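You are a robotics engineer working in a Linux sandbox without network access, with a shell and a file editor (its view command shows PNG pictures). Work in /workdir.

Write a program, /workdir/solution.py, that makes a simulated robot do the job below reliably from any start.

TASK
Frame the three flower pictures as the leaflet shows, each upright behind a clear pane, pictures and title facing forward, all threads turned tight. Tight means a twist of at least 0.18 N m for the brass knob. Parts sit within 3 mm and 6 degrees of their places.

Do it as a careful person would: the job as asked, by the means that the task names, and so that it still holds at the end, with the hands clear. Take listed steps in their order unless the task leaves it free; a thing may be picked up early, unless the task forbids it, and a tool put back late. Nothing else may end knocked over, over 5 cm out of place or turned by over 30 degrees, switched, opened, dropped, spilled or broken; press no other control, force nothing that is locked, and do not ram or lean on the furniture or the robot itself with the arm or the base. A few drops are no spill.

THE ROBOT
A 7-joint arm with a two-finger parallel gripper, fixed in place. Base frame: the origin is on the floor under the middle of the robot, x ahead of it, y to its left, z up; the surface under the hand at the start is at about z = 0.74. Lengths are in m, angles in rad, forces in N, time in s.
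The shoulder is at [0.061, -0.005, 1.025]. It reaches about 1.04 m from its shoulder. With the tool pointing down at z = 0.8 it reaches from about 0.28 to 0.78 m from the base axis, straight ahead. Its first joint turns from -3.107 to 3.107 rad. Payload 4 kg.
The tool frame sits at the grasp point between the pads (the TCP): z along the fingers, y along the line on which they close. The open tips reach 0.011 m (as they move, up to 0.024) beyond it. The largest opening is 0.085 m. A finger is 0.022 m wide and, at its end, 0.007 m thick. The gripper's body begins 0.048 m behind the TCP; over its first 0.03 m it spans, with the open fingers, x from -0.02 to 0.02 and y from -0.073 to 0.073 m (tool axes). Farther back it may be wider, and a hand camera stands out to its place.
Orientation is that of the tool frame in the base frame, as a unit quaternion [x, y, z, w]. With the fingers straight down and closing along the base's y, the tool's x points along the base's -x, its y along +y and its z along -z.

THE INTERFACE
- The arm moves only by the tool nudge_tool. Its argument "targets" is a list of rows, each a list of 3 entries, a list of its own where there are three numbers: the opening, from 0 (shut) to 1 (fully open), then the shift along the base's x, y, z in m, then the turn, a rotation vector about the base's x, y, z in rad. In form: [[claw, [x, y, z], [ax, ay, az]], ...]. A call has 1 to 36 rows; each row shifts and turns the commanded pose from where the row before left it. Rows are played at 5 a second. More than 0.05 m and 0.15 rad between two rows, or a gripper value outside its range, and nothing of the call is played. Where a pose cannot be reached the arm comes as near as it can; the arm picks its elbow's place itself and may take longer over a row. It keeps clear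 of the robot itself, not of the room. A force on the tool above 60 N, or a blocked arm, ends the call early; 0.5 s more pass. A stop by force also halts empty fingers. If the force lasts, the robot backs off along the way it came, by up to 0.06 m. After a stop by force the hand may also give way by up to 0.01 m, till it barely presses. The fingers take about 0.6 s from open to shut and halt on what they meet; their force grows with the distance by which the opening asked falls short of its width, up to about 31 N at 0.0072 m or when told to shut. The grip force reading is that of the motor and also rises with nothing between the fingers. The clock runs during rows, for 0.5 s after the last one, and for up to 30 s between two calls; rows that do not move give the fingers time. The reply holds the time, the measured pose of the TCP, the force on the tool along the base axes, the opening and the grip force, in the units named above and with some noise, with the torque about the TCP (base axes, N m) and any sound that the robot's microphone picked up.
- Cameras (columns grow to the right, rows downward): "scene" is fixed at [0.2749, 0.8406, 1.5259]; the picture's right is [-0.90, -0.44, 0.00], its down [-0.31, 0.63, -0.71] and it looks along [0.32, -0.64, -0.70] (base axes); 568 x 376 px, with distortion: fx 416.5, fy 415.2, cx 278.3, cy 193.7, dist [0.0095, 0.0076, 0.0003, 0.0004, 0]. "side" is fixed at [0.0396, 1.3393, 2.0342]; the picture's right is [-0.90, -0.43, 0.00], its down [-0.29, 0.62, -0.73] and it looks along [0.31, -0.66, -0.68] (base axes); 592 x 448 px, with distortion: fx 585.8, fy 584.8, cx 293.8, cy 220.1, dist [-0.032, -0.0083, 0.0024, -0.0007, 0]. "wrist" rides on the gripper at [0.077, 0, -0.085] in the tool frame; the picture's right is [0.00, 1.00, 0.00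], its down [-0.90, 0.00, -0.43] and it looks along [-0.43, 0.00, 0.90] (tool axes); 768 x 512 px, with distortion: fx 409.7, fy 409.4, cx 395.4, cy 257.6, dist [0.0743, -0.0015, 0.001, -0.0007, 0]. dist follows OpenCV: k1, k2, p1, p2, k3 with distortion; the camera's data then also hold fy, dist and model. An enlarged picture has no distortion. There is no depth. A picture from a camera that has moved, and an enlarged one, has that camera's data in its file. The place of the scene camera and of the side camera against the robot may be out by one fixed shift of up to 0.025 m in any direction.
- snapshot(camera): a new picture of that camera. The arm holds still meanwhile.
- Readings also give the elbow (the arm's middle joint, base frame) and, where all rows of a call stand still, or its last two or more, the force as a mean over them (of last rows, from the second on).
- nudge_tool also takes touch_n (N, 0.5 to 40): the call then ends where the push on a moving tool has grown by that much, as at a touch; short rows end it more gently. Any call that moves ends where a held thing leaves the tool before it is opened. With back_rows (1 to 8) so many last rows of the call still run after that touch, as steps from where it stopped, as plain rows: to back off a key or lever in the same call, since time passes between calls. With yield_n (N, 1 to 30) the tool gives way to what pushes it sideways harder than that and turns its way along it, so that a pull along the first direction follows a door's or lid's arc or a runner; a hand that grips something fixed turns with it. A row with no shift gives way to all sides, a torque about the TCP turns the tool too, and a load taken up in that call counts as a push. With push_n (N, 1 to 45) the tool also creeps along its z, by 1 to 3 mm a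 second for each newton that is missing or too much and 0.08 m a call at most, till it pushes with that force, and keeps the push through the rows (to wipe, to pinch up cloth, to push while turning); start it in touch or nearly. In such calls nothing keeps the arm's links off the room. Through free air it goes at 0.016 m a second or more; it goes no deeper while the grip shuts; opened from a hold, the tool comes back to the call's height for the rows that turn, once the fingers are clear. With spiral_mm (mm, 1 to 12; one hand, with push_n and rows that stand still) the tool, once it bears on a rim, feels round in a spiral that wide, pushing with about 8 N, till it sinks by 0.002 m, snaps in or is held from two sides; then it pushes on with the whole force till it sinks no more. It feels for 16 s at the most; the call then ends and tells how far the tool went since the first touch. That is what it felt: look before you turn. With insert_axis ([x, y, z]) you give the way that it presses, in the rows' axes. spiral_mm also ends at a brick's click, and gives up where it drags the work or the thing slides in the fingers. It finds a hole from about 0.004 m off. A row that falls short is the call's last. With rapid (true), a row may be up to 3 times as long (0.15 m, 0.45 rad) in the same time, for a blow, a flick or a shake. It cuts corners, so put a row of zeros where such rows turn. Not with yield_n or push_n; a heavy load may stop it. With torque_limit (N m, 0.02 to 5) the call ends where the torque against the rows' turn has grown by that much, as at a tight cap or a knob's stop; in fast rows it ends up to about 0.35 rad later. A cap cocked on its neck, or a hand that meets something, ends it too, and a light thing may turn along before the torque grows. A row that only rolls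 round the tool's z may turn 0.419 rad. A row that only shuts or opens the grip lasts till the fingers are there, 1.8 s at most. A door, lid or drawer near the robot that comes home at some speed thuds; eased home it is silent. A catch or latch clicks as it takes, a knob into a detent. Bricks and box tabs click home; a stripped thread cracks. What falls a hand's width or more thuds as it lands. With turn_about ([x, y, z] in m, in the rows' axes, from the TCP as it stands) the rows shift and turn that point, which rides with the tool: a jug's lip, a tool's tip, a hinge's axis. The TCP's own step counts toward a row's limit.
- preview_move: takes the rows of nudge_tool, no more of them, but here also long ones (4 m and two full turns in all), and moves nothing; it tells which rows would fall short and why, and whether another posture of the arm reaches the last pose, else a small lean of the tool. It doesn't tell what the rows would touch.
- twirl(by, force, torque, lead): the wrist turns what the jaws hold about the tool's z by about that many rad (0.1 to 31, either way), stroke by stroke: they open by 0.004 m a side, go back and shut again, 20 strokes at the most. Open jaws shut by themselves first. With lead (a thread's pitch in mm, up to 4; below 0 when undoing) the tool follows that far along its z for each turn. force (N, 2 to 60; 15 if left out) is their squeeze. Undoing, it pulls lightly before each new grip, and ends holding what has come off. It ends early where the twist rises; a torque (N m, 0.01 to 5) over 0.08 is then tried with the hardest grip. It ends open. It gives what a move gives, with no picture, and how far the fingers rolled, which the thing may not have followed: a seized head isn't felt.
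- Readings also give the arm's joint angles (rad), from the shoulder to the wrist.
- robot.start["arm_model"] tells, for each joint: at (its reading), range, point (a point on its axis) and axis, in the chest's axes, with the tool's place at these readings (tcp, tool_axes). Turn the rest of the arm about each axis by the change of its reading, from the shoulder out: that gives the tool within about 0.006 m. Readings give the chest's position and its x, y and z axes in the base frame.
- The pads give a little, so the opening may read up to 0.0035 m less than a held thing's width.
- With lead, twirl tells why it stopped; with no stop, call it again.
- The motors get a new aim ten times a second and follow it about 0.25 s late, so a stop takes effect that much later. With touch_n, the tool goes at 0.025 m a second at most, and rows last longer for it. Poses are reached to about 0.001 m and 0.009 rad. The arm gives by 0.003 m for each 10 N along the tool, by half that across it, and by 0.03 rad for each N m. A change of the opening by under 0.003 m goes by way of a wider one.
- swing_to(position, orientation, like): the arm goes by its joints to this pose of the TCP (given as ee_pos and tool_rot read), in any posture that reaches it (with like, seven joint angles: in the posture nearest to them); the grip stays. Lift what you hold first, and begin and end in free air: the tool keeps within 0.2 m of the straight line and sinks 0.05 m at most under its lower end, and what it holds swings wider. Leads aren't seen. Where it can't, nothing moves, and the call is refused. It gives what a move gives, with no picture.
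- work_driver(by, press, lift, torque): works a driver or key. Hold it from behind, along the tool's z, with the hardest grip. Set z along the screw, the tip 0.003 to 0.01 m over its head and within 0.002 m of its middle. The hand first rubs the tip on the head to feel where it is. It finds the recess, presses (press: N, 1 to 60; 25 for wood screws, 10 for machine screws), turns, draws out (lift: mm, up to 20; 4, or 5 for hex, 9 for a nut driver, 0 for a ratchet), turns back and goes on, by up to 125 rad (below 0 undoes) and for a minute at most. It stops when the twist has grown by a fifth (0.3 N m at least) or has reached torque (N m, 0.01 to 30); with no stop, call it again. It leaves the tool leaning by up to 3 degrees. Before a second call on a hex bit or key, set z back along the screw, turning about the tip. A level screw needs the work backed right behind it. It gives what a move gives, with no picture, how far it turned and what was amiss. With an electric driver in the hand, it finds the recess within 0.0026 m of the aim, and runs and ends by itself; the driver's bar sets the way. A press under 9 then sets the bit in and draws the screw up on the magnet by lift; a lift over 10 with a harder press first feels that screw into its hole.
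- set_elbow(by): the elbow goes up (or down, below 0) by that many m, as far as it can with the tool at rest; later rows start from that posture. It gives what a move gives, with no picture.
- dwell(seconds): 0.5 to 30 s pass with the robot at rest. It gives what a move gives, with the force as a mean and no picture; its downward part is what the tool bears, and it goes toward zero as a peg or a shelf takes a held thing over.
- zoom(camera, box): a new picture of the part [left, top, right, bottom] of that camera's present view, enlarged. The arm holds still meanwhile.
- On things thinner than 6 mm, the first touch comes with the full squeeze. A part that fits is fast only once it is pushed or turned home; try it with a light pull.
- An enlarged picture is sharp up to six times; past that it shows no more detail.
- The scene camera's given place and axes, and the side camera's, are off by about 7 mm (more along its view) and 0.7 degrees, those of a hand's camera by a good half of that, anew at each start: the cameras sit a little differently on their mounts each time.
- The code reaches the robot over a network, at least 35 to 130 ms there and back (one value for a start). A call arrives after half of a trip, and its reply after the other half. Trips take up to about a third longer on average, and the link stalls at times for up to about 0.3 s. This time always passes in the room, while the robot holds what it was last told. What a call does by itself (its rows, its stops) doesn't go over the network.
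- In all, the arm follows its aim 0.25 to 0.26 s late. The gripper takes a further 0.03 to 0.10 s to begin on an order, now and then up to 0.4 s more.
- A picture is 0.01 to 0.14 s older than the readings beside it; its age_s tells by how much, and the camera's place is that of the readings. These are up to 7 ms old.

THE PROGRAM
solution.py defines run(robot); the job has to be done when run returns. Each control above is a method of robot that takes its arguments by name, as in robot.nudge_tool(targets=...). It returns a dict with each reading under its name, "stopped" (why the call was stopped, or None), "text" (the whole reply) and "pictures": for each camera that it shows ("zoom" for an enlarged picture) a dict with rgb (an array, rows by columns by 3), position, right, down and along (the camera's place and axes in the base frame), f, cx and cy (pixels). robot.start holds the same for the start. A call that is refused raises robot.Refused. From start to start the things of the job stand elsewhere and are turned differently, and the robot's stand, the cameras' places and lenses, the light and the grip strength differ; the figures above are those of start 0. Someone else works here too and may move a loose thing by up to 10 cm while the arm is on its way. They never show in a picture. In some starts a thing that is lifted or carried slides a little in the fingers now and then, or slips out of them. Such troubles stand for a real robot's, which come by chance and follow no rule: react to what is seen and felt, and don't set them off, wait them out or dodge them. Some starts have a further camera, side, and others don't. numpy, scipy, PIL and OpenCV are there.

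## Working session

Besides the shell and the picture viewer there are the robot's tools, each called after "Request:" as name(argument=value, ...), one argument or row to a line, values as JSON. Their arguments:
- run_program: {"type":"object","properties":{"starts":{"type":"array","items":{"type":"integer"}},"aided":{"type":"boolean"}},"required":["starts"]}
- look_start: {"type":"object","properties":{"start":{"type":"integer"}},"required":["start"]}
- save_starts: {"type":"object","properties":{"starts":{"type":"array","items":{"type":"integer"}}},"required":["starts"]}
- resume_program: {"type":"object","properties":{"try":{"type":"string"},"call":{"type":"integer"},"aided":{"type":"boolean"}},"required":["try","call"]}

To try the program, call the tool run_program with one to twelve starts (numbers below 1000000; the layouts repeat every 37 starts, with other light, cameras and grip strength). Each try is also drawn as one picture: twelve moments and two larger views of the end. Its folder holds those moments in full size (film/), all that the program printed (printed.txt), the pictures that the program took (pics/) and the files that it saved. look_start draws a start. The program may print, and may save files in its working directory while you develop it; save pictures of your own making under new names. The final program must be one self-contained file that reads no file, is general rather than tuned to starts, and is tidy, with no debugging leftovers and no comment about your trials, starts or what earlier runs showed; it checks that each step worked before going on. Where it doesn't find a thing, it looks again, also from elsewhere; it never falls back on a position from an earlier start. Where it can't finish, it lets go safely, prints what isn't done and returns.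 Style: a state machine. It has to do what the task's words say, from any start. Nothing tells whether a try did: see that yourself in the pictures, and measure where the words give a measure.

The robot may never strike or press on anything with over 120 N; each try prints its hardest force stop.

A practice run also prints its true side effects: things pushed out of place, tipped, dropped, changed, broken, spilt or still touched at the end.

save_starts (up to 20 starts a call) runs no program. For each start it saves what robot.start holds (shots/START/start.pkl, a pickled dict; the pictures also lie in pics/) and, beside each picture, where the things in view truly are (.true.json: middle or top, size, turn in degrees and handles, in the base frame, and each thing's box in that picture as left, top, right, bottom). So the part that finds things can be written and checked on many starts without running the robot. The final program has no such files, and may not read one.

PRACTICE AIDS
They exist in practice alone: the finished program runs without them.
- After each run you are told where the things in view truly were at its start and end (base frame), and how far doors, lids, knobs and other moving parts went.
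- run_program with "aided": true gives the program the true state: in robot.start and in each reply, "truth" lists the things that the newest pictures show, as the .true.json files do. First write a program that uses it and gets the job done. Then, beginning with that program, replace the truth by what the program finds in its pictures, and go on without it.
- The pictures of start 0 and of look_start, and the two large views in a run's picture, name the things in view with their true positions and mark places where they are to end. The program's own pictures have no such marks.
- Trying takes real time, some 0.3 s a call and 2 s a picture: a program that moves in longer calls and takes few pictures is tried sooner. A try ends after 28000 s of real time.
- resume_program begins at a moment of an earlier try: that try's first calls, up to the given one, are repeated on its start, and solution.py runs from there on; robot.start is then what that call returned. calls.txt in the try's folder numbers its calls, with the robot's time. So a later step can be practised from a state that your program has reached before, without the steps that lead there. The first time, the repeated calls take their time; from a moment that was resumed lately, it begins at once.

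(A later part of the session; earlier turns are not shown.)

```bash
cd /workdir && cat src/e_room.py
```

```text
# ---------------------------------------------------------------------------------- finding the board and the leaflet

BOARD_LEVEL = 0.752     # about; the survey measures it
BOARD_MIDDLE = np.array([(BOARD_SPAN[0] + BOARD_SPAN[1]) / 2, 0])


def find_board(views, shoulder):
    """The board's rough pose and how well it matches: a warm board on a cool table, with a dark foot on it."""
    cell = 0.008
    x, y, _ = plane(pose(), 0, BOARD_MIDDLE, (0.195, 0.435), cell).transpose(2, 0, 1)
    pattern = np.zeros((*x.shape, 3), np.float32)
    for (x0, x1, y0, y1), tint in ((BOARD_SPAN, (0.3, 0.66, -0.13)), (FOOT_SPAN, (-0.3, 0.5, 0.2))):
        pattern[(x > x0) & (x < x1) & (y > y0) & (y < y1)] = tint
    points = plane(pose(), BOARD_LEVEL, shoulder[:2] + (0.4, 0), (1.05, 1.05), cell)
    total, count = 0, 0
    for view in views:
        tints, seen = tints_at(view, points)
        total, count = total + tints * seen[..., None], count + seen[..., None]
    image = total / np.maximum(count, 1)
    image = (image - np.median(image[count[..., 0] > 0], axis=0)) * (count > 0)
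    weights = np.array([0.4, 1, 2], np.float32)
    image, size = np.clip(image * weights, -0.7, 0.7).astype(np.float32), np.array(image.shape[1::-1])
    best = (0.0, pose())
    for degrees in range(0, 360, 2):
        back = cv2.getRotationMatrix2D(((size - 1) / 2).tolist(), degrees, 1)
        turned = cv2.warpAffine(image, back, size.tolist(), flags=cv2.INTER_LINEAR | cv2.WARP_INVERSE_MAP)
        _, match, _, corner = cv2.minMaxLoc(cv2.matchTemplate(turned, pattern * weights, cv2.TM_CCOEFF_NORMED))
        column, row = back @ (*(corner + (np.array(x.shape[::-1]) - 1) / 2), 1)
        board = shifted(turn(Z, degrees), points[0, 0] + (row * cell, column * cell, 0)) @ pose((*-BOARD_MIDDLE, 0))
        if match > best[0] and apply(inverse(board), shoulder)[0] < BOARD_SPAN[0]:
            best = (match, board)
    return best


def find_leaflet(views, board):
    """The leaflet's pose in the board's frame and by how much its white margin stands out."""
    x0, x1, y0, y1 = LEAFLET_SPAN
    rims = [np.vstack([np.linspace((a, c, 0), (b, d, 0), 10) for a, b, c, d in (
        (x0 + 0.02, x1 - 0.02, y0 - out, y0 - out), (x0 + 0.02, x1 - 0.02, y1 + out, y1 + out),
        (x0 - out, x0 - out, y0 + 0.02, y1 - 0.02), (x1 + out, x1 + out, y0 + 0.02, y1 - 0.02))])
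        for out in (-0.006, 0.007)]
    shifts = plane(pose(), 0, (BOARD_SPAN[1] + 0.11, 0), (0.12, 0.25), 0.006).reshape(-1, 1, 3)
    best = (-np.inf, pose())
    for degrees in range(-30, 31, 2):
        lean, total, count = turn(Z, degrees) @ LEAFLET_LEAN, 0, 0
        for view in views:
            (inner, seen), (outer, too) = (tints_at(view, apply(board, apply(lean, rim) + shifts)) for rim in rims)
            total, count = total + np.clip(inner - outer, -0.3, 0.3)[..., 0] * (seen & too), count + (seen & too)
        contrast = (total / np.maximum(count, 1)).mean(1)
        if contrast.max() > best[0]:
            best = (contrast.max(), shifted(lean, shifts[contrast.argmax(), 0]))
    return best


# ---------------------------------------------------------------------------------- the table top

SEEN = 0.55             # the share of its outline that must lie on edges for a thing to count as seen
CLEARLY_SEEN = 0.75
READ = 0.8              # how well a front must match
IN_STAND = [0.001, 0.002, 0.0003, 0.002, 0.005, 0.005]      # by how much a thing may be off: shifts, then turns
ON_TABLE = [0.004, 0.004, 0.0003, 0.002, 0.002, 0.03]
ON_ITS_FACE = [0.0003, 0.002, 0.002, 0.02, 0.003, 0.003]
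REGION = dict(middle=(-0.05, 0), reach=(0.28, 0.50))    # where on the table parts are looked for


@dataclass(eq=False)
class Part:
    kind: Kind
    pose: np.ndarray
    place: Place = None     # set once the part sits in it
    unread: bool = False    # for a sheet whose front has not been seen, so that its top is not known

    @property
    def solid(self):
        return self.kind.solid.at(self.pose)

    @property
    def in_stand(self):
        return bool(self.kind.stands) and abs(self.pose[2, 2]) > 0.99


def extent(kind, where):
    """Half of the part's length along each axis of the frame in which its pose is given."""
    if kind is KNOB and where[2, 2] < 0.7:
        return np.array([0.015, 0.0125, 0.012])
    return np.abs(where[:3, :3]) @ kind.size / 2


def rests(kind, lie, spot):
    """How a part may rest about a spot of the board's frame: flat on board or table, or aslant over the board's edge."""
    half = extent(kind, lie)
    corners = Boxes.of_size(2 * half).at(spot).corners()[0, :, :2]
    beyond = np.c_[BOARD_SPAN[::2] - corners, corners - BOARD_SPAN[1::2]]
    edge = beyond.max(0).argmax()
    flat, overhang, poses = shifted(spot, half[2] * Z) @ lie, beyond[:, edge].max(), []
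    if beyond.mean(0).max() < 0.006:
        poses.append(flat)
    if beyond.min(0).max() > -0.012:
        poses.append(shifted(flat, TABLE_LEVEL * Z))
    if overhang > 0.016 and beyond[:, edge].min() < 0 and kind is not KNOB:
        outward = (-X, -Y, X, Y)[edge]
        hinge = pose(spot[:3, 3] - beyond[:, edge].mean() * outward)
        poses.append(hinge @ turn(np.cross(Z, outward), np.degrees(np.arcsin(-TABLE_LEVEL / overhang))) @ inverse(hinge) @ flat)
    return poses


def look_alikes(kind, where):
    """This pose and those near it: a sheet may lean in its slot, and a lying post has many parallel edges."""
    if kind.stands and abs(where[2, 2]) > 0.99:
        sole = pose(kind.lower_end * np.sign(where[2, 2]))
        return [where @ sole @ turn(Y, lean) @ inverse(sole) for lean in (0, -2, 2, -4, 4)]
    if kind is not POST or abs(where[2, 2]) > 0.5:
        return [where]
    rolled = where @ turn(Z, 90)
    rolled = shifted(rolled, (extent(kind, rolled) - extent(kind, where)) * Z)
    return [shifted(lying, aside * np.cross(Z, where[:3, 2])) for lying in (where, rolled) for aside in (0, -0.004, 0.004, -0.008, 0.008)]


def likeness(stuff, tints):
    """From -1 to 1: how much these tints, taken against the board's, look like the stuff."""
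    _, warmth, purple = np.moveaxis(tints, -1, 0)
    amount = (purple + 0.27 * warmth) / 0.15 if stuff == "walnut" else np.minimum(warmth / 0.5, -purple / 0.25)
    return 2 * np.clip(amount, 0, 1) - 1


def picture_match(view, where, blockers, front):
    """Up to 1: how well the colours on the front of a sheet match those of a picture."""
    z, y = np.meshgrid(np.linspace(0.042, -0.042, 36), np.linspace(0.038, -0.038, 30), indexing="ij")
    points = apply(where, np.stack([0 * y - 0.0015, y, z], -1))
    seen = view.sees(points.reshape(-1, 3), view.hand + blockers.apart_from(where)).reshape(6, 6, 5, 6).all((1, 3))
    if seen.mean() < 0.6:
        return 0.0
    patches = tints_at(view, points)[0].reshape(6, 6, 5, 6, 3).mean((1, 3))[seen][:, 1:]
    patches -= patches.mean(0)
    return patches.ravel() @ unit((front[seen] - front[seen].mean(0)).ravel()) / np.hypot(np.linalg.norm(patches), 0.3)


def title_match(view, where, blockers):
    """Up to 1: how much the front of the plate is mottled with letters along its upper half, and plain below."""
    z, y = np.meshgrid((0.0053, 0.0038, 0.0023, -0.0033, -0.0043, -0.0053), np.linspace(0.027, -0.027, 108), indexing="ij")
    points = apply(where, np.stack([0 * y - 0.0015, y, z], -1))
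    seen = view.sees(points.reshape(-1, 3), view.hand + blockers.apart_from(where)).reshape(2, -1)
    if seen[0].mean() < 0.5:
        return 0.0
    light = tints_at(view, points)[0][..., 0]
    ripple = np.abs(light - cv2.blur(light, (13, 1))).reshape(2, -1)
    letters, below = (np.median(band[visible]) if visible.mean() > 0.5 else 0.0 for band, visible in zip(ripple, seen))
    return letters / np.hypot(letters, 0.008 + below)


class Room:
    """What is known of the things on the table."""

    def __init__(self, board, leaflet):
        self.board = self.foot = board
        self.leaflet = leaflet      # in the board's frame
        self.tint = None            # the board's
        self.parts = []
        self.unknown = []           # poses of sheets in stands that have not been told apart yet
        self.doubtful = []          # parts that were not seen well enough
        self.tried = []             # places to which a part has been brought
        self.tumbled = set()        # the kinds of which a part has been dropped
        self.random = np.random.default_rng(0)

    def things(self, without=None):
        """All that stands on the board or the table."""
        leaflet = LEAFLET.solid.grown(0.009).at(self.board @ self.leaflet)
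        return sum((p.solid for p in self.parts if p is not without), FOOT_BODY.at(self.foot) + leaflet)

    def obstacles(self, without=None):
        return GROUND.at(self.board) + (STANDS.at(self.board) + self.things(without)).grown(0.001)

    def blockers(self, without=None, frame=True):
        """What hides edges."""
        ground = (GROUND[1:] + STANDS).grown(-0.001).at(self.board)
        return sum((p.solid for p in self.parts if p is not without and p.kind is not PANE and (frame or not p.place)),
                   ground + FOOT_BODY.grown(-0.0008).at(self.foot) if frame else ground)

    def masks(self):
        """What hides the ground or could be taken for a part."""
        things = STANDS.at(self.board) + FOOT_BODY.at(self.foot) + LEAFLET.solid.at(self.board @ self.leaflet)
        things = sum((FERN.solid.at(where) for where in self.unknown), things)
        return sum((p.solid for p in self.parts if p.kind is not PANE), things).grown(0.0015)

    def missing(self):
        return Counter(place.kind for place in PLACES) - Counter(part.kind for part in self.parts)

    def target(self, place):
        return self.foot @ place.pose

    def unfilled(self):
        return [place for place in PLACES if all(part.place is not place for part in self.parts)]

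    def loose(self, *kinds):
        return [part for part in self.parts if part.kind in kinds and part.place is None]

    def before(self, place):
        """The room as it will be when the first place of this kind has its turn."""
        room, turn_of = copy.copy(self), [p.kind for p in PLACES].index(place.kind)
        room.parts = [Part(p.kind, self.target(p), p) for p in PLACES[:turn_of]] + self.loose(*(p.kind for p in PLACES[turn_of:]))
        return room

    def level(self, where):
        """The board's axes at a pose's position."""
        return pose(where[:3, 3], self.board[:3, :3])

    def faces_away(self, where):
        """Whether the front of a sheet at this pose is turned down or away from the robot."""
        return where[:3, 0] @ (Z - self.board[:3, 0]) > 0.5

    # Measuring the board and the foot.

    def measure(self, views):
        """Fits the board, the foot and the wrist camera's mounting; gives the share seen."""
        where, _ = fit_outline(PLAIN_FIXTURE, self.board, views, [0.01] * 3 + [0.0005, 0.0005, 0.03],
                               [0.014, 0.01, 0.008, 0.006, 0.004, 0.003, 0.002, 0.0015],
                               mount_spread=[0.004] * 3 + [0.005] * 3)
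        self.board, share = fit_outline(FIXTURE, where, views, [0.003] * 3 + [0.0005, 0.0005, 0.005],
                                        [0.0015, 0.001, 0.001], mount_spread=[0.002] * 3 + [0.003] * 3)
        self.foot, leaflet = self.board, self.board @ self.leaflet
        leaflet, seen = fit_outline(LEAFLET, leaflet, views, [0.01, 0.01, 0.001, 0.005, 0.02, 0.03],
                                    [0.014, 0.01, 0.006, 0.004, 0.003, 0.002], self.blockers(), self.level(leaflet))
        note("leaflet", seen, off(self.board @ self.leaflet, leaflet, self.level(leaflet)))
        if seen > CLEARLY_SEEN:
            self.leaflet = inverse(self.board) @ leaflet
        samples = [tints_at(view, plane(self.board, 0, BOARD_MIDDLE, (0.16, 0.4), 0.01), self.masks()) for view in views]
        self.tint = np.median(np.vstack([tints[seen] for tints, seen in samples]), axis=0)
        return share

    def frame(self):
        """The foot with the parts that sit on it, as one shape."""
        places = [p.place for p in self.parts if p.place and p.kind is not PANE]
        outlines = [p.kind.outline + np.r_[p.pose[:3, 3], 0, 0, 0, 0] for p in places if p.kind.stuff == "walnut"]
        return Shape(np.vstack([FOOT.outline, *outlines]), sum((p.kind.solid.at(p.pose) for p in places), FOOT.solid))

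    def fit_foot(self, views, tries=1):
        """The foot's pose and the share seen; after the first try it is sought ever farther from where it was."""
        frame, blockers, fits = self.frame(), self.blockers(frame=False), []
        spread = np.array([0.005, 0.005, 0, 0, 0, 0.03])
        for far in np.linspace(0, 3, tries):
            start = max(fits, key=lambda fit: fit[1])[0] if len(fits) % 2 else self.foot
            reaches = ([0.01, 0.006, 0.004] if far else []) + [0.003, 0.002, 0.001]
            fits.append(fit_outline(frame, start @ twist(far * spread * self.random.uniform(-1, 1, 6)), views, spread, reaches, blockers))
            if fits[-1][1] > CLEARLY_SEEN:
                break
        where, share = max(fits, key=lambda fit: fit[1])
        return fit_outline(Shape(FOOT.outline, frame.solid), where, views, spread / 5, [0.001] * 2, blockers)[0], share

    def slide_to(self, where):
        """How far the outer rods would move if the foot went to this pose."""
        return max(np.linalg.norm(apply(where, y * Y) - apply(self.foot, y * Y)) for y in (-ROD_Y, ROD_Y))

    def move_foot(self, where):
        for part in self.parts:
            if part.place:
                part.pose = where @ inverse(self.foot) @ part.pose
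        self.foot = where

    # Finding parts.

    def take_stock(self, views, thorough, focus):
        """Adds the missing parts that the views show. A thorough search makes do with fainter signs."""
        self.doubtful, least_share = [], 0.5 if thorough else 0.68
        self.find_standing(views)
        self.find_placed(views, least_share)
        for kind in (RAIL, POST, KNOB):
            if kind in self.missing():
                self.find_lying(kind, views, least_share)
        for kind in (*FRONTS, PANE, PLATE, RAIL, POST):
            if kind in self.missing() and len(views) >= (14 if focus is None else 4 if kind.stands else 6):
                self.find_fallen(kind, views, thorough, focus)

    def refit(self, part, view):
        """The pose of a loose part that is seen from near, and the share seen."""
        def fit(start):
            flat = part.kind.stands and not part.in_stand
            return fit_outline(part.kind, start, [view], ON_ITS_FACE if flat else IN_STAND if part.in_stand else ON_TABLE,
                               [0.004, 0.003, 0.002, 0.001, 0.001], self.blockers(part), None if flat else self.level(start))

        seen, share = fit(part.pose)
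        if share < 0.65:
            other, better = max(map(fit, look_alikes(part.kind, part.pose)), key=lambda found: found[1])
< truncated lines 283-298 >
...]
                where, share = max(fits, key=lambda fit: fit[1] + 0.15 * place.seats(target, fit[0]))
                note("placed?", kind.name, round(share, 2), off(target, where))
                if len(views) > 1 and share > least_share and np.linalg.norm((where - target)[:2, 3]) < 0.004:
                    self.parts.append(Part(kind, target, place) if place.seats(target, where) else Part(kind, where))

    def free_stands(self, kind, without=None):
        poses = [self.board @ pose((x, y, kind.size[2] / 2)) for x, y in kind.stands]
        return [where for where in poses if all(distance(where, p.pose) > 0.015 for p in self.parts if p is not without)]

    def standing(self, kind, views):
        """For each stand that is not known to be taken: the pose of such a sheet in it, and whether one shows there."""
        blockers, fits = self.blockers(), []
        for stand in self.free_stands(kind):
            leans = [fit_outline(kind, start, views, IN_STAND, [0.002, 0.0015, 0.001], blockers) for start in look_alikes(kind, stand)]
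            where, _ = max(leans, key=lambda fit: fit[1] - 0.5 * angle(fit[0], stand))
            fits.append((best_share(kind, where, views, blockers), where))
        note("standing", kind.name, [(round(share, 2), round(float(np.degrees(angle(w, self.board))))) for share, w in fits])
        return [(where, share > 0.45) for share, where in sorted(fits, key=lambda fit: -fit[0])]

    def find_standing(self, views):
        """Pictures are told by their fronts; once they are all known, the other sheets of their size are panes."""
        sought = self.missing().keys() - self.tumbled
        if PLATE in sought:
            self.parts += [Part(PLATE, where) for where, shows in self.standing(PLATE, views) if shows]
        sheets = self.standing(PANE, views) if sought & {PANE, *FRONTS} else []
        matches = [(*self.front(kind, where, views), kind, where) for where, _ in sheets for kind in FRONTS if kind in sought]
        note("fronts", [(round(float(m[0]), 2), m[2].name[:4]) for m in sorted(matches, key=lambda match: -match[0])[:5]])
        for match, turned, kind, where in sorted(matches, key=lambda found: -found[0]):
            if match > READ and kind in self.missing():
                self.parts.append(Part(kind, turned))
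                sheets = [sheet for sheet in sheets if sheet[0] is not where]
        self.unknown = [where for where, shows in sheets if shows]
        if PANE in sought and not self.missing().keys() & FRONTS.keys():
            self.parts += [Part(PANE, where) for where in self.unknown[:self.missing()[PANE]]]
            self.unknown = []

    def front(self, kind, where, views):
        """How well, up to 1, the views show this kind's front on a sheet, and the sheet's pose turned to suit it."""
        blockers, best = self.blockers(), (0.0, where)
        for turned, view in itertools.product(where @ np.array(HALF_TURNS), views):
            if -turned[:3, 0] @ unit(view.eye - turned[:3, 3]) > (0.45 if kind is PLATE else 0.2):
                match = title_match(view, turned, blockers) if kind is PLATE else picture_match(view, turned, blockers, FRONTS[kind])
                best = max(best, (match, turned), key=lambda found: found[0])
        return best

    def likely_spots(self, kind, lie, views):
        """Where in the board's frame, and turned how, the views show a patch of the part's stuff and size."""
        cell, half, masks = 0.003, extent(kind, lie), self.masks()
        points, total, count = plane(pose(), half[2], cell=cell, **REGION), 0, 0
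        for view in views:
            tints, seen = tints_at(view, apply(self.board, points), masks)
            total, count = total + likeness(kind.stuff, tints - self.tint) * seen, count + seen
        image = (total / np.maximum(count, 1)).astype(np.float32)
        offsets = plane(pose(), 0, (0, 0), [np.hypot(*half[:2]) + 0.016] * 2, cell)
        turns = [turn(Z, degrees) for degrees in np.linspace(0, 180, round(8 + 500 * half[:2].max()), endpoint=False)]
        scores = []
        for yaw in turns:
            beyond = (np.abs(apply(inverse(yaw), offsets)[..., :2]) - half[:2]).max(-1)
            inner, ring = beyond < 0, (beyond > 0.004) & (beyond < 0.014)
            scores.append(cv2.filter2D(image, -1, np.float32(inner / inner.sum() - 0.5 * ring / ring.sum()),
                                       borderType=cv2.BORDER_CONSTANT))
        score, yaws = np.max(scores, axis=0), np.argmax(scores, axis=0)
        peaks = np.argwhere((score == cv2.dilate(score, np.ones((11, 11)))) & (score > 0.4))
        return [(score[i, j], shifted(turns[yaws[i, j]], points[i, j] * (1, 1, 0))) for i, j in peaks]

    def looks_like(self, kind, where, views):
        """From -1 to 1: how much the views show the part's stuff along its middle."""
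        axis = np.eye(3)[kind.size.argmax()] * kind.size.max()
        middle = circle(0.008 * Z, 0.007, 15)[:, :3] if kind is KNOB else np.linspace(-0.4 * axis, 0.4 * axis, 15)
        points, masks, values = apply(where, middle), self.masks(), []
        for view in views:
            tints = view.sample(view.log, view.project(points)[None])[0] @ TINTS
            values += list(likeness(kind.stuff, tints - self.tint)[view.sees(points, masks + view.hand)])
        return sum(values) / (len(values) + 3)

    def find_lying(self, kind, views, least_share):
        spots = [(score, lie, spot) for lie in kind.lies for score, spot in self.likely_spots(kind, lie, views)]
        fits = []
        for score, lie, spot in sorted(spots, key=lambda found: -found[0])[:20]:
            spins = range(0, 360, 45) if kind is KNOB and lie[2, 2] < 0.7 else [0]
            for start in (self.board @ rest for degrees in spins for rest in rests(kind, lie, spot @ turn(Z, degrees))):
                if any(share > CLEARLY_SEEN and not kind.solid.at(where).clear_of(kind.solid.at(start), 0)
                       for where, share in fits) or self.looks_like(kind, start, views) < 0.1:
                    continue
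                fits.append(self.fit_lying(kind, start, views, [0.008, 0.006, 0.004, 0.003, 0.002, 0.001]))
                note("  cand", kind.name, round(float(score), 2), apply(inverse(self.board), start[:3, 3]), start[2, :3], round(fits[-1][1], 2), off(start, fits[-1][0], self.level(start)), self.looks_like(kind, start, views), self.looks_like(kind, fits[-1][0], views)) if LOUD else 0
        for where, share in sorted(fits, key=lambda fit: -fit[1]):
            if share > 0.4 and kind in self.missing() and kind.solid.at(where).gap(self.obstacles()[2:]) > -0.012 \
                    and self.looks_like(kind, where, views) > 0.3:
                where, share = max((self.fit_lying(kind, start, views, [0.003, 0.002, 0.001, 0.001])
                                    for start in look_alikes(kind, where)), key=lambda fit: fit[1])
                share = (share + best_share(kind, where, views, self.blockers())) / 2
                note("found" if share > least_share else "weak", kind.name, round(share, 2), apply(inverse(self.board), where[:3, 3]))
                (self.parts if share > least_share else self.doubtful).append(Part(kind, where))

    def fit_lying(self, kind, start, views, reaches):
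        """Fits a part that rests about so. One that lies flat stays flat."""
        aslant = 0.3 < np.abs(start[:3, :3].T @ self.board[:3, 2]).max() < 0.9999 and kind is not KNOB
        spread = [0.006, 0.006] + ([0.003, 0.1, 0.1] if aslant else [0, 0, 0]) + [0.004 / extent(kind, start).max()]
        return fit_outline(kind, start, views, spread, reaches, self.blockers(), self.level(start))

    def find_fallen(self, kind, views, thorough, focus):
        """Looks for a part that has come to rest anyhow. A front that does not show is taken to face away."""
        near = self.board[:3, 3] if focus is None else focus
        patch = plane(self.level(pose(near)), 0, (0, 0), (0.1, 0.1), 0.05).reshape(-1, 3)
        views = sorted(views[-8:], key=lambda view: -view.sees(patch, view.hand).sum())[:6]
        opaque = sum((p.solid.grown(0.001) for p in self.parts if p.kind is not PANE and not thorough), NO_BOXES)
        starts = self.likely_poses(kind, [EdgeMap(view, opaque) for view in views], near, 0.55 if focus is None else 0.3)
        things, blockers, fits, fronted = self.things(), self.blockers(), [], len(kind.alike) == 1
        for start in starts + self.free_stands(kind):
            if all(distance(start, fit[2]) > 0.005 for fit in fits):
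                where, share = fit_outline(kind, start, views, [0.004] * 3 + [0.06] * 3, [0.005, 0.003, 0.002, 0.001, 0.001], blockers)
                solid, apart = kind.solid.at(where), all(distance(where, p.pose) > 0.008 for p in self.parts)
                note("  fallen?", share, apply(inverse(self.board), where[:3, 3]), where[2, :3], solid.gap(things), solid.gap(self.obstacles())) if LOUD else 0
                if apart and solid.gap(things) > -0.003 and solid.gap(self.obstacles()) < 0.002:
                    match, turned = self.front(kind, where, views) if fronted and share > 0.4 else (0.0, where)
                    share = (share + best_share(kind, where, views, blockers)) / 2
                    fits.append((share + 0.18 * (match > READ), match > READ, turned))
        note("fallen", kind.name, [(round(s, 2), m, apply(inverse(self.board), w[:3, 3]), w[2, :3].round(2)) for s, m, w in sorted(fits, key=lambda fit: -fit[0])[:3]])
        if fits:
            share, read, where = max(fits, key=lambda fit: fit[0])
            if not read:
                eye = np.mean([view.eye for view in views], axis=0)
                where = max(where @ np.array(HALF_TURNS), key=lambda a: fronted * a[:3, 0] @ (eye - a[:3, 3]) + a[2, 2])
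            part = Part(kind, where, unread=fronted and not read)
            (self.parts if share > (0.63 if thorough else 0.68) else self.doubtful).append(part)

    def likely_poses(self, kind, maps, near, reach):
        """Rough poses of a part with one of the straight edges in the views on a broad face, the best first."""
        things, ground = self.things(), GROUND.grown(-0.003).at(self.board)
        edges = edges_in_space(maps, self.board[2, 3] + np.arange(TABLE_LEVEL, 0.18, 0.003), (0.018, kind.size.max() + 0.004),
                               lambda points: np.linalg.norm((points - near)[:, :2], axis=1) < reach)
        known, found = (things + STANDS.at(self.board)).grown(0.002), []
        edges = [edge[1:] for edge in edges if known.hold(np.linspace(*edge[1:], 5)).mean() < 0.7][:80 if kind.stands else 40]
        eye = np.mean([edge_map.view.eye for edge_map in maps], axis=0)
        for (start, stop), facing in itertools.product(edges, {POST: [pose(), turn(Z, 90)], RAIL: [turn(Y, 90)]}.get(kind, [pose()])):
            size = 2 * extent(kind, facing)
            faces = faces_along(size, start, stop)
            faces = faces[~ground.hold(face_corners(size, faces).reshape(-1, 3)).reshape(-1, 4).any(1)]
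            support = face_support(maps, size, faces)
            for best in np.argsort(-support)[:40]:
                behind = np.sign(faces[best, :3, 0] @ (faces[best, :3, 3] - eye)) * (size[0] / 2 - 0.0015)
                where = faces[best] @ pose(behind * X) @ facing
                if kind.solid.at(where).gap(things) > -0.003:
                    found.append((support[best], where))
                    break
        return [where for _, where in sorted(found, key=lambda item: -item[0])[:25]]

    def loose_near(self, part):
        """The part and the loose ones that lie round it."""
        return [part] + [p for p in self.parts if p is not part and not p.place and not p.kind.stands
                         and np.linalg.norm((p.pose - part.pose)[:2, 3]) < 0.1]

    def hiding_places(self, focus):
        """Patches worth looking at for the missing parts: their middles, normals and weights."""
        missing, patches = self.missing(), []
        if missing.keys() - {PANE, PLATE, *FRONTS} or focus is not None:
            for point in plane(self.board, 0.015, cell=0.03, **REGION).reshape(-1, 3):
                outside = np.abs(apply(inverse(self.board), point)[:2] - BOARD_MIDDLE) - (0.2, 0.41)
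                near = 0 if focus is None else 8 * np.exp(-np.sum((point - focus)[:2] ** 2) / 0.12 ** 2)
                patches.append((point, Z, (1 if outside.max() < 0 else 0.2) + near))
        patches += [(corner, Z, 40) for part in self.doubtful if part.kind in missing
                    for corner in part.kind.solid.at(shifted(part.pose, 0.002 * Z)).corners().reshape(-1, 3)[:8]]
        patches += [(corner, Z, 30) for place in self.unfilled() if place.kind in missing and place in self.tried
                    for corner in place.kind.solid.at(shifted(self.target(place), 0.002 * Z)).corners()[0, 1::2]]
        stands = self.unknown if missing.keys() & FRONTS.keys() and self.unknown else []
        stands = stands or [where for kind in missing if kind.stands for where in self.free_stands(kind)]
        for where, side, y, z in itertools.product(stands, (-1, 1), (-0.03, 0.03), (-0.03, 0.04)):
            patches.append((apply(where, np.array([side * 0.003, y, z])), side * where[:3, 0], 12 if side < 0 else 1))
        return [np.array(column) for column in zip(*patches)]

    # Places for putting a part down.

    def spots(self, part):
        """Free stands or free places on the board, each with a cost."""
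        kind, obstacles, found = part.kind, self.obstacles(part)[2:], []
        low, high = np.array(BOARD_SPAN[::2]) + 0.008, np.array(BOARD_SPAN[1::2]) - 0.008
        random, rests = np.random.default_rng(0), kind.lies if kind.stands else kind.alike
        for _ in range(2500):
            rest = turn(Z, 15 * random.integers(24)) @ rests[random.integers(len(rests))]
            half = extent(kind, rest)
            xy = random.uniform(low, high)
            if (xy - half[:2] > low).all() and (xy + half[:2] < high).all():
                spot = self.board @ shifted(rest, (*xy, half[2]))
                gap = kind.solid.at(spot).gap(obstacles)
                if gap > 0.012:
                    found.append((spot, 15 * (0.03 - gap)))
            if len(found) == 120:
                break
        if not kind.stands:
            return found
        turns = HALF_TURNS if kind is PANE or part.unread else HALF_TURNS[:2]
        return [(spot, cost + 1.5) for spot, cost in found] \
            + [(where @ turned, 0.0) for where in self.free_stands(kind, part) for turned in turns]

    def brinks(self, part):
        """Poses from which a sheet that is let go falls over onto a free place, with its front up."""
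        hinges = [(pose(part.kind.size / 2 * (1, 0, end)), 65 * end) for end in (-1, 1)]
        return [(spot @ hinge @ turn(Y, degrees) @ inverse(hinge), cost)
                for spot, cost in self.spots(part) if spot[2, 0] < -0.9 for hinge, degrees in hinges]
```

```bash
cd /workdir && cat t43.py && cat t54.py && cat t39.py && cat dev/drops.py && cat dev/run2.py
```

```text
exec(open('dev/lib.py').read())
QUIET=1
class R:
    def __init__(s,st): s.start=st
rng=np.random.default_rng(int(os.environ.get('SEED',0)))
for s in map(int,sys.argv[1:]):
    st,T=shot(s); F=true_fixture(T); arm=Arm(R(st))
    for idx in (4,4,5,5,6,6,7,13):
        room=Room(F,pose((.22,0,0))@LEAFLET_LEAN); room.parts=true_parts(T,F); place=PLACES[idx]; kind=place.kind
        for pl in PLACES[:idx]:
            p=room.loose(pl.kind)[0]; p.pose=room.target(pl); p.place=pl
        part=room.loose(kind)[0]
        if kind is PANE: room.parts=[p for p in room.parts if p is part or p.kind is not PANE or p.place]; 
        for _ in range(999):
            y=rng.uniform(-.1,.42) if idx<7 else rng.uniform(-.4,.1) if idx<10 else rng.uniform(-.1,.2)
            x=rng.uniform(-.3,.1); lie=kind.lies[rng.integers(2)]
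            w=F@shifted(turn(Z,rng.uniform(0,360))@lie,(x,y,.0015 if x>-.23 else -.0105))
            if kind.solid.at(w).gap(room.obstacles(part)[2:])>0 and kind.solid.at(w).gap(GROUND.at(F))>-.0005: break
        part.pose=true=w; down=lie[2,0]>0; out=[]; t0=time.time()
        if down and kind is not PANE: part.unread=True; part.pose=w@(pose(),turn(X,180))[rng.integers(2)]
        for step in range(7):
            t=next_transfer(arm,room,place,[])
            if t is None:
                d=next_drag(arm,room,part,[])
                if d is None: out.append('NONE'); break
                out.append(f'drag({(d.shift@F[:3,:3])[:2].round(2)})'); part.pose=shifted(part.pose,d.shift); true=shifted(true,d.shift); continue
            what='PLACE' if t.place else 'TOPPLE' if topples(t.target) else 'stand' if abs(t.target[2,2])>.5 else 'flat'
            zg=(t.grasp.tool@np.r_[0,0,tip_reach(t.grasp.width),1])[2]*1e3
            out.append(f"{what}(t{t.grasp.tilt} z{zg:.0f} {'s' if t.grasp.press else ''} c{t.cost:.1f})")
            if t.place: break
            true=t.target@inverse(part.pose@t.alike)@true; part.pose=t.target
            if topples(t.target):
                e=-np.sign(t.target[2,2]); H=pose(kind.size/2*(1,0,e)); m=t.target@H@turn(Y,-65*e)@inverse(H)@inverse(t.target); part.pose=m@part.pose; true=m@true
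            if part.unread:
                fr=-true[:3,0]
                if fr[2]>.5 or fr@F[:3,0]<-.5: part.unread=False; part.pose=true; out.append('read'+('^' if true[2,2]>-.5 else 'v'))
                elif abs(true[2,2])>.5: part.pose=true if true[2,2]>0 else true@turn(X,180)
        print(s,kind.name[:5],'down' if down else 'up  ',f'({x:.2f},{y:.2f}) {time.time()-t0:.0f}s',' '.join(out),flush=True)
exec(open('dev/lib.py').read())
QUIET=1
cases=pickle.load(open('dev/fallen_cases.pkl','rb'))
for run,k,i in cases[int(sys.argv[1])::2]:
    S=state(run,k); r=S['room']; p=r.parts[i]; b=inverse(r.board)@p.pose
    r.parts=[q for q in r.parts if q is p or q.kind is not p.kind or q.place]
    place=next(q for q in r.unfilled() if q.kind is p.kind); t0=time.time()
    t=next_transfer(S['arm'],r,place,[])
    what='NONE' if t is None else ('PLACE' if t.place else 'stand' if abs(t.target[2,2])>.5 else 'flat')+f" t{t.grasp.tilt} w{t.grasp.width*1e3:.0f} {'s' if t.grasp.press else ''} c{t.cost:.1f}"
    print(run,k,p.kind.name[:5],b[:3,3].round(3),'slope',round(np.degrees(np.arccos(min(1,abs(b[2,0]))))),'up',b[2,2].round(1),'unread' if p.unread else '',what,f'{time.time()-t0:.0f}s',flush=True)
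exec(open('dev/lib.py').read())
ims=[]
for run,n,nm,kind in (('019_start6',220,'fern',FERN),('019_start7',257,'poppy',POPPY)):
    S=endstate(run); V=runviews(run,S['arm'].mount); r=S['room']; vs=[]
    r.tumbled=set()
    for p in r.parts: p.unread=False
    for k,v in V.items():
        t=[x for x in v.truth if nm in x['name']]
        if k>n and t:
            c=np.array(t[0]['centre']); u=v.project(c[None])[0]
            if v.inside(u[None],40)[0] and v.sees(c[None],v.hand)[0] and len(vs)<5: vs.append(v)
    t0=time.time(); r.find_fallen(kind,vs,False,c+(.05,.05,0)); p=r.parts[-1]; print(run,'true',apply(inverse(r.board),c),time.time()-t0,p.kind.name,p.unread)
    class R: start=shot(int(run.split('start')[1]))[0]
    t0=time.time(); t=next_transfer(Arm(R()),r,next(q for q in PLACES if q.kind is kind),[]); print(time.time()-t0,t and (t.grasp.tilt,t.grasp.press,t.cost,t.place is not None,t.target[2,:3]))
    for v in vs[:4]:
        im=draw(v,kind,p.pose,1,r.blockers(p)); u=v.project(c[None])[0]
        x0,y0=np.clip(u[0]-190,0,768-380).astype(int),np.clip(u[1]-150,0,512-300).astype(int); ims.append(im[y0:y0+300,x0:x0+380])
save(grid(ims,4))
# dev only: lets each sheet go once on its way, to practise the recovery
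MOST_VIEWS, MOST_EFFORTS = 17, 14
DROPPED, SKIPPED, ALL_PLACES = [], Counter(), list(PLACES)
Room.missing = lambda s: Counter(p.kind for p in ALL_PLACES) - SKIPPED - Counter(p.kind for p in s.parts)
_carry, _give_up, _go = Job.carry, Job.give_up, Arm.go
INJECT = [None]
def carry(self):
    t = self.transfer; first = self.open_places()[0]
    if t.part.kind.stands and first not in DROPPED and ALL_PLACES.index(first) in globals().get('DROPS', range(14)):
        DROPPED.append(first); INJECT[0] = np.random.default_rng(int(abs(self.arm.pose[0, 3]) * 1e7)).uniform()
    try: return _carry(self)
    finally: INJECT[0] = None
def go(self, poses, step=0.045):
    if INJECT[0] is None: return _go(self, poses, step)
    rows = self.rows(poses, step); k = int(INJECT[0] * len(rows)); INJECT[0] = None
    wide = min(1.0, (self.opening + 0.007) / FULL_OPENING)
    rows = rows[:k] + [[wide, *r[1:]] for r in (rows[k:] + [self.row()] * 3)[:3]]
    self.play(rows); self.grip(0.0); note('INJECTED DROP', k, self.pose[:3, 3], self.opening)
    raise Setback('the held thing left the tool')
def give_up(self):
    if self.room is None or self.held is not None: return _give_up(self)
    kind = next(iter(self.room.missing()), self.open_places()[0].kind if self.open_places() else None)
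    place = next((p for p in self.open_places() if p.kind is kind), None)
    note('SKIP', kind and kind.name, self.reason)
    if place is None: return _give_up(self)
    PLACES.remove(place); SKIPPED[kind] += 1; self.efforts = 0; self.focus = None; self.room.doubtful = []
    odd = [p for p in self.room.loose(kind) if not p.in_stand]
    self.room.parts = [p for p in self.room.parts if p not in odd]
    self.clear_hand()
    return self.choose
Job.carry, Job.give_up, Arm.go = carry, give_up, go
LOUD=0
def true_report(job):
    T=SPY.start.get('truth')
    if not T: return
    F=true_fixture(T); r=job.room; note('board err',off(F,r.board)); tp=true_parts(T,F)
    for p in r.parts:
        q=min((q for q in tp if q.kind is p.kind),key=lambda q:distance(q.pose,p.pose),default=None)
        if q is None or distance(q.pose,p.pose)>.002: note('   ERR',p.kind.name,q and ((p.pose[:3,3]-q.pose[:3,3])@F[:3,:3]*1e3).round(1))
def run(robot):
    global SPY
    SPY = Spy(robot); job = Job(SPY); saved = {}; state = job.locate; first = True; t0=time.time()
    if globals().get('ONLY'): keep=[PLACES[i] for i in ONLY]
    try:
        while state:
            name = state.__name__
            if SPY.t > globals().get('LIMIT', 1700): note('TIME LIMIT'); break
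            if name == 'choose' and first:
                first = False; true_report(job)
                if globals().get('SURVEY_ONLY'): break
                if globals().get('ONLY'):
                    Room.missing=(lambda all_: lambda s: Counter(p.kind for p in all_) - globals().get('SKIPPED', Counter()) - Counter(p.kind for p in s.parts))(list(PLACES)); PLACES[:] = keep
                    if 10 not in ONLY or 11 not in ONLY: globals()['early_transfer']=lambda *a: None
            views, job.views, lv, job.arm.last_view = job.views, [], job.arm.last_view, None
            saved[SPY.n] = (name, dumps(job.__dict__)); job.views, job.arm.last_view = views, lv
            if name not in ('screw','grasp','insert','align','release','verify','approach'): note('==', name, f'real {time.time()-t0:.0f} cpu {time.process_time():.0f} mem {__import__("resource").getrusage(0).ru_maxrss>>10}')
            try: state = state()
            except (Setback, robot.Refused) as e:
                note('SETBACK in', name, e)
                if job.held is not None or name in ('grasp',): SPY.snapshot(camera='scene')
                state = job.after(e)
    except Exception:
        print(traceback.format_exc())
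    job.views = []; job.arm.last_view = None
    saved[SPY.n] = ('end', dumps(job.__dict__))
    pickle.dump(dict(saved=saved, log=SPY.log), open('dev.pkl', 'wb'))
```

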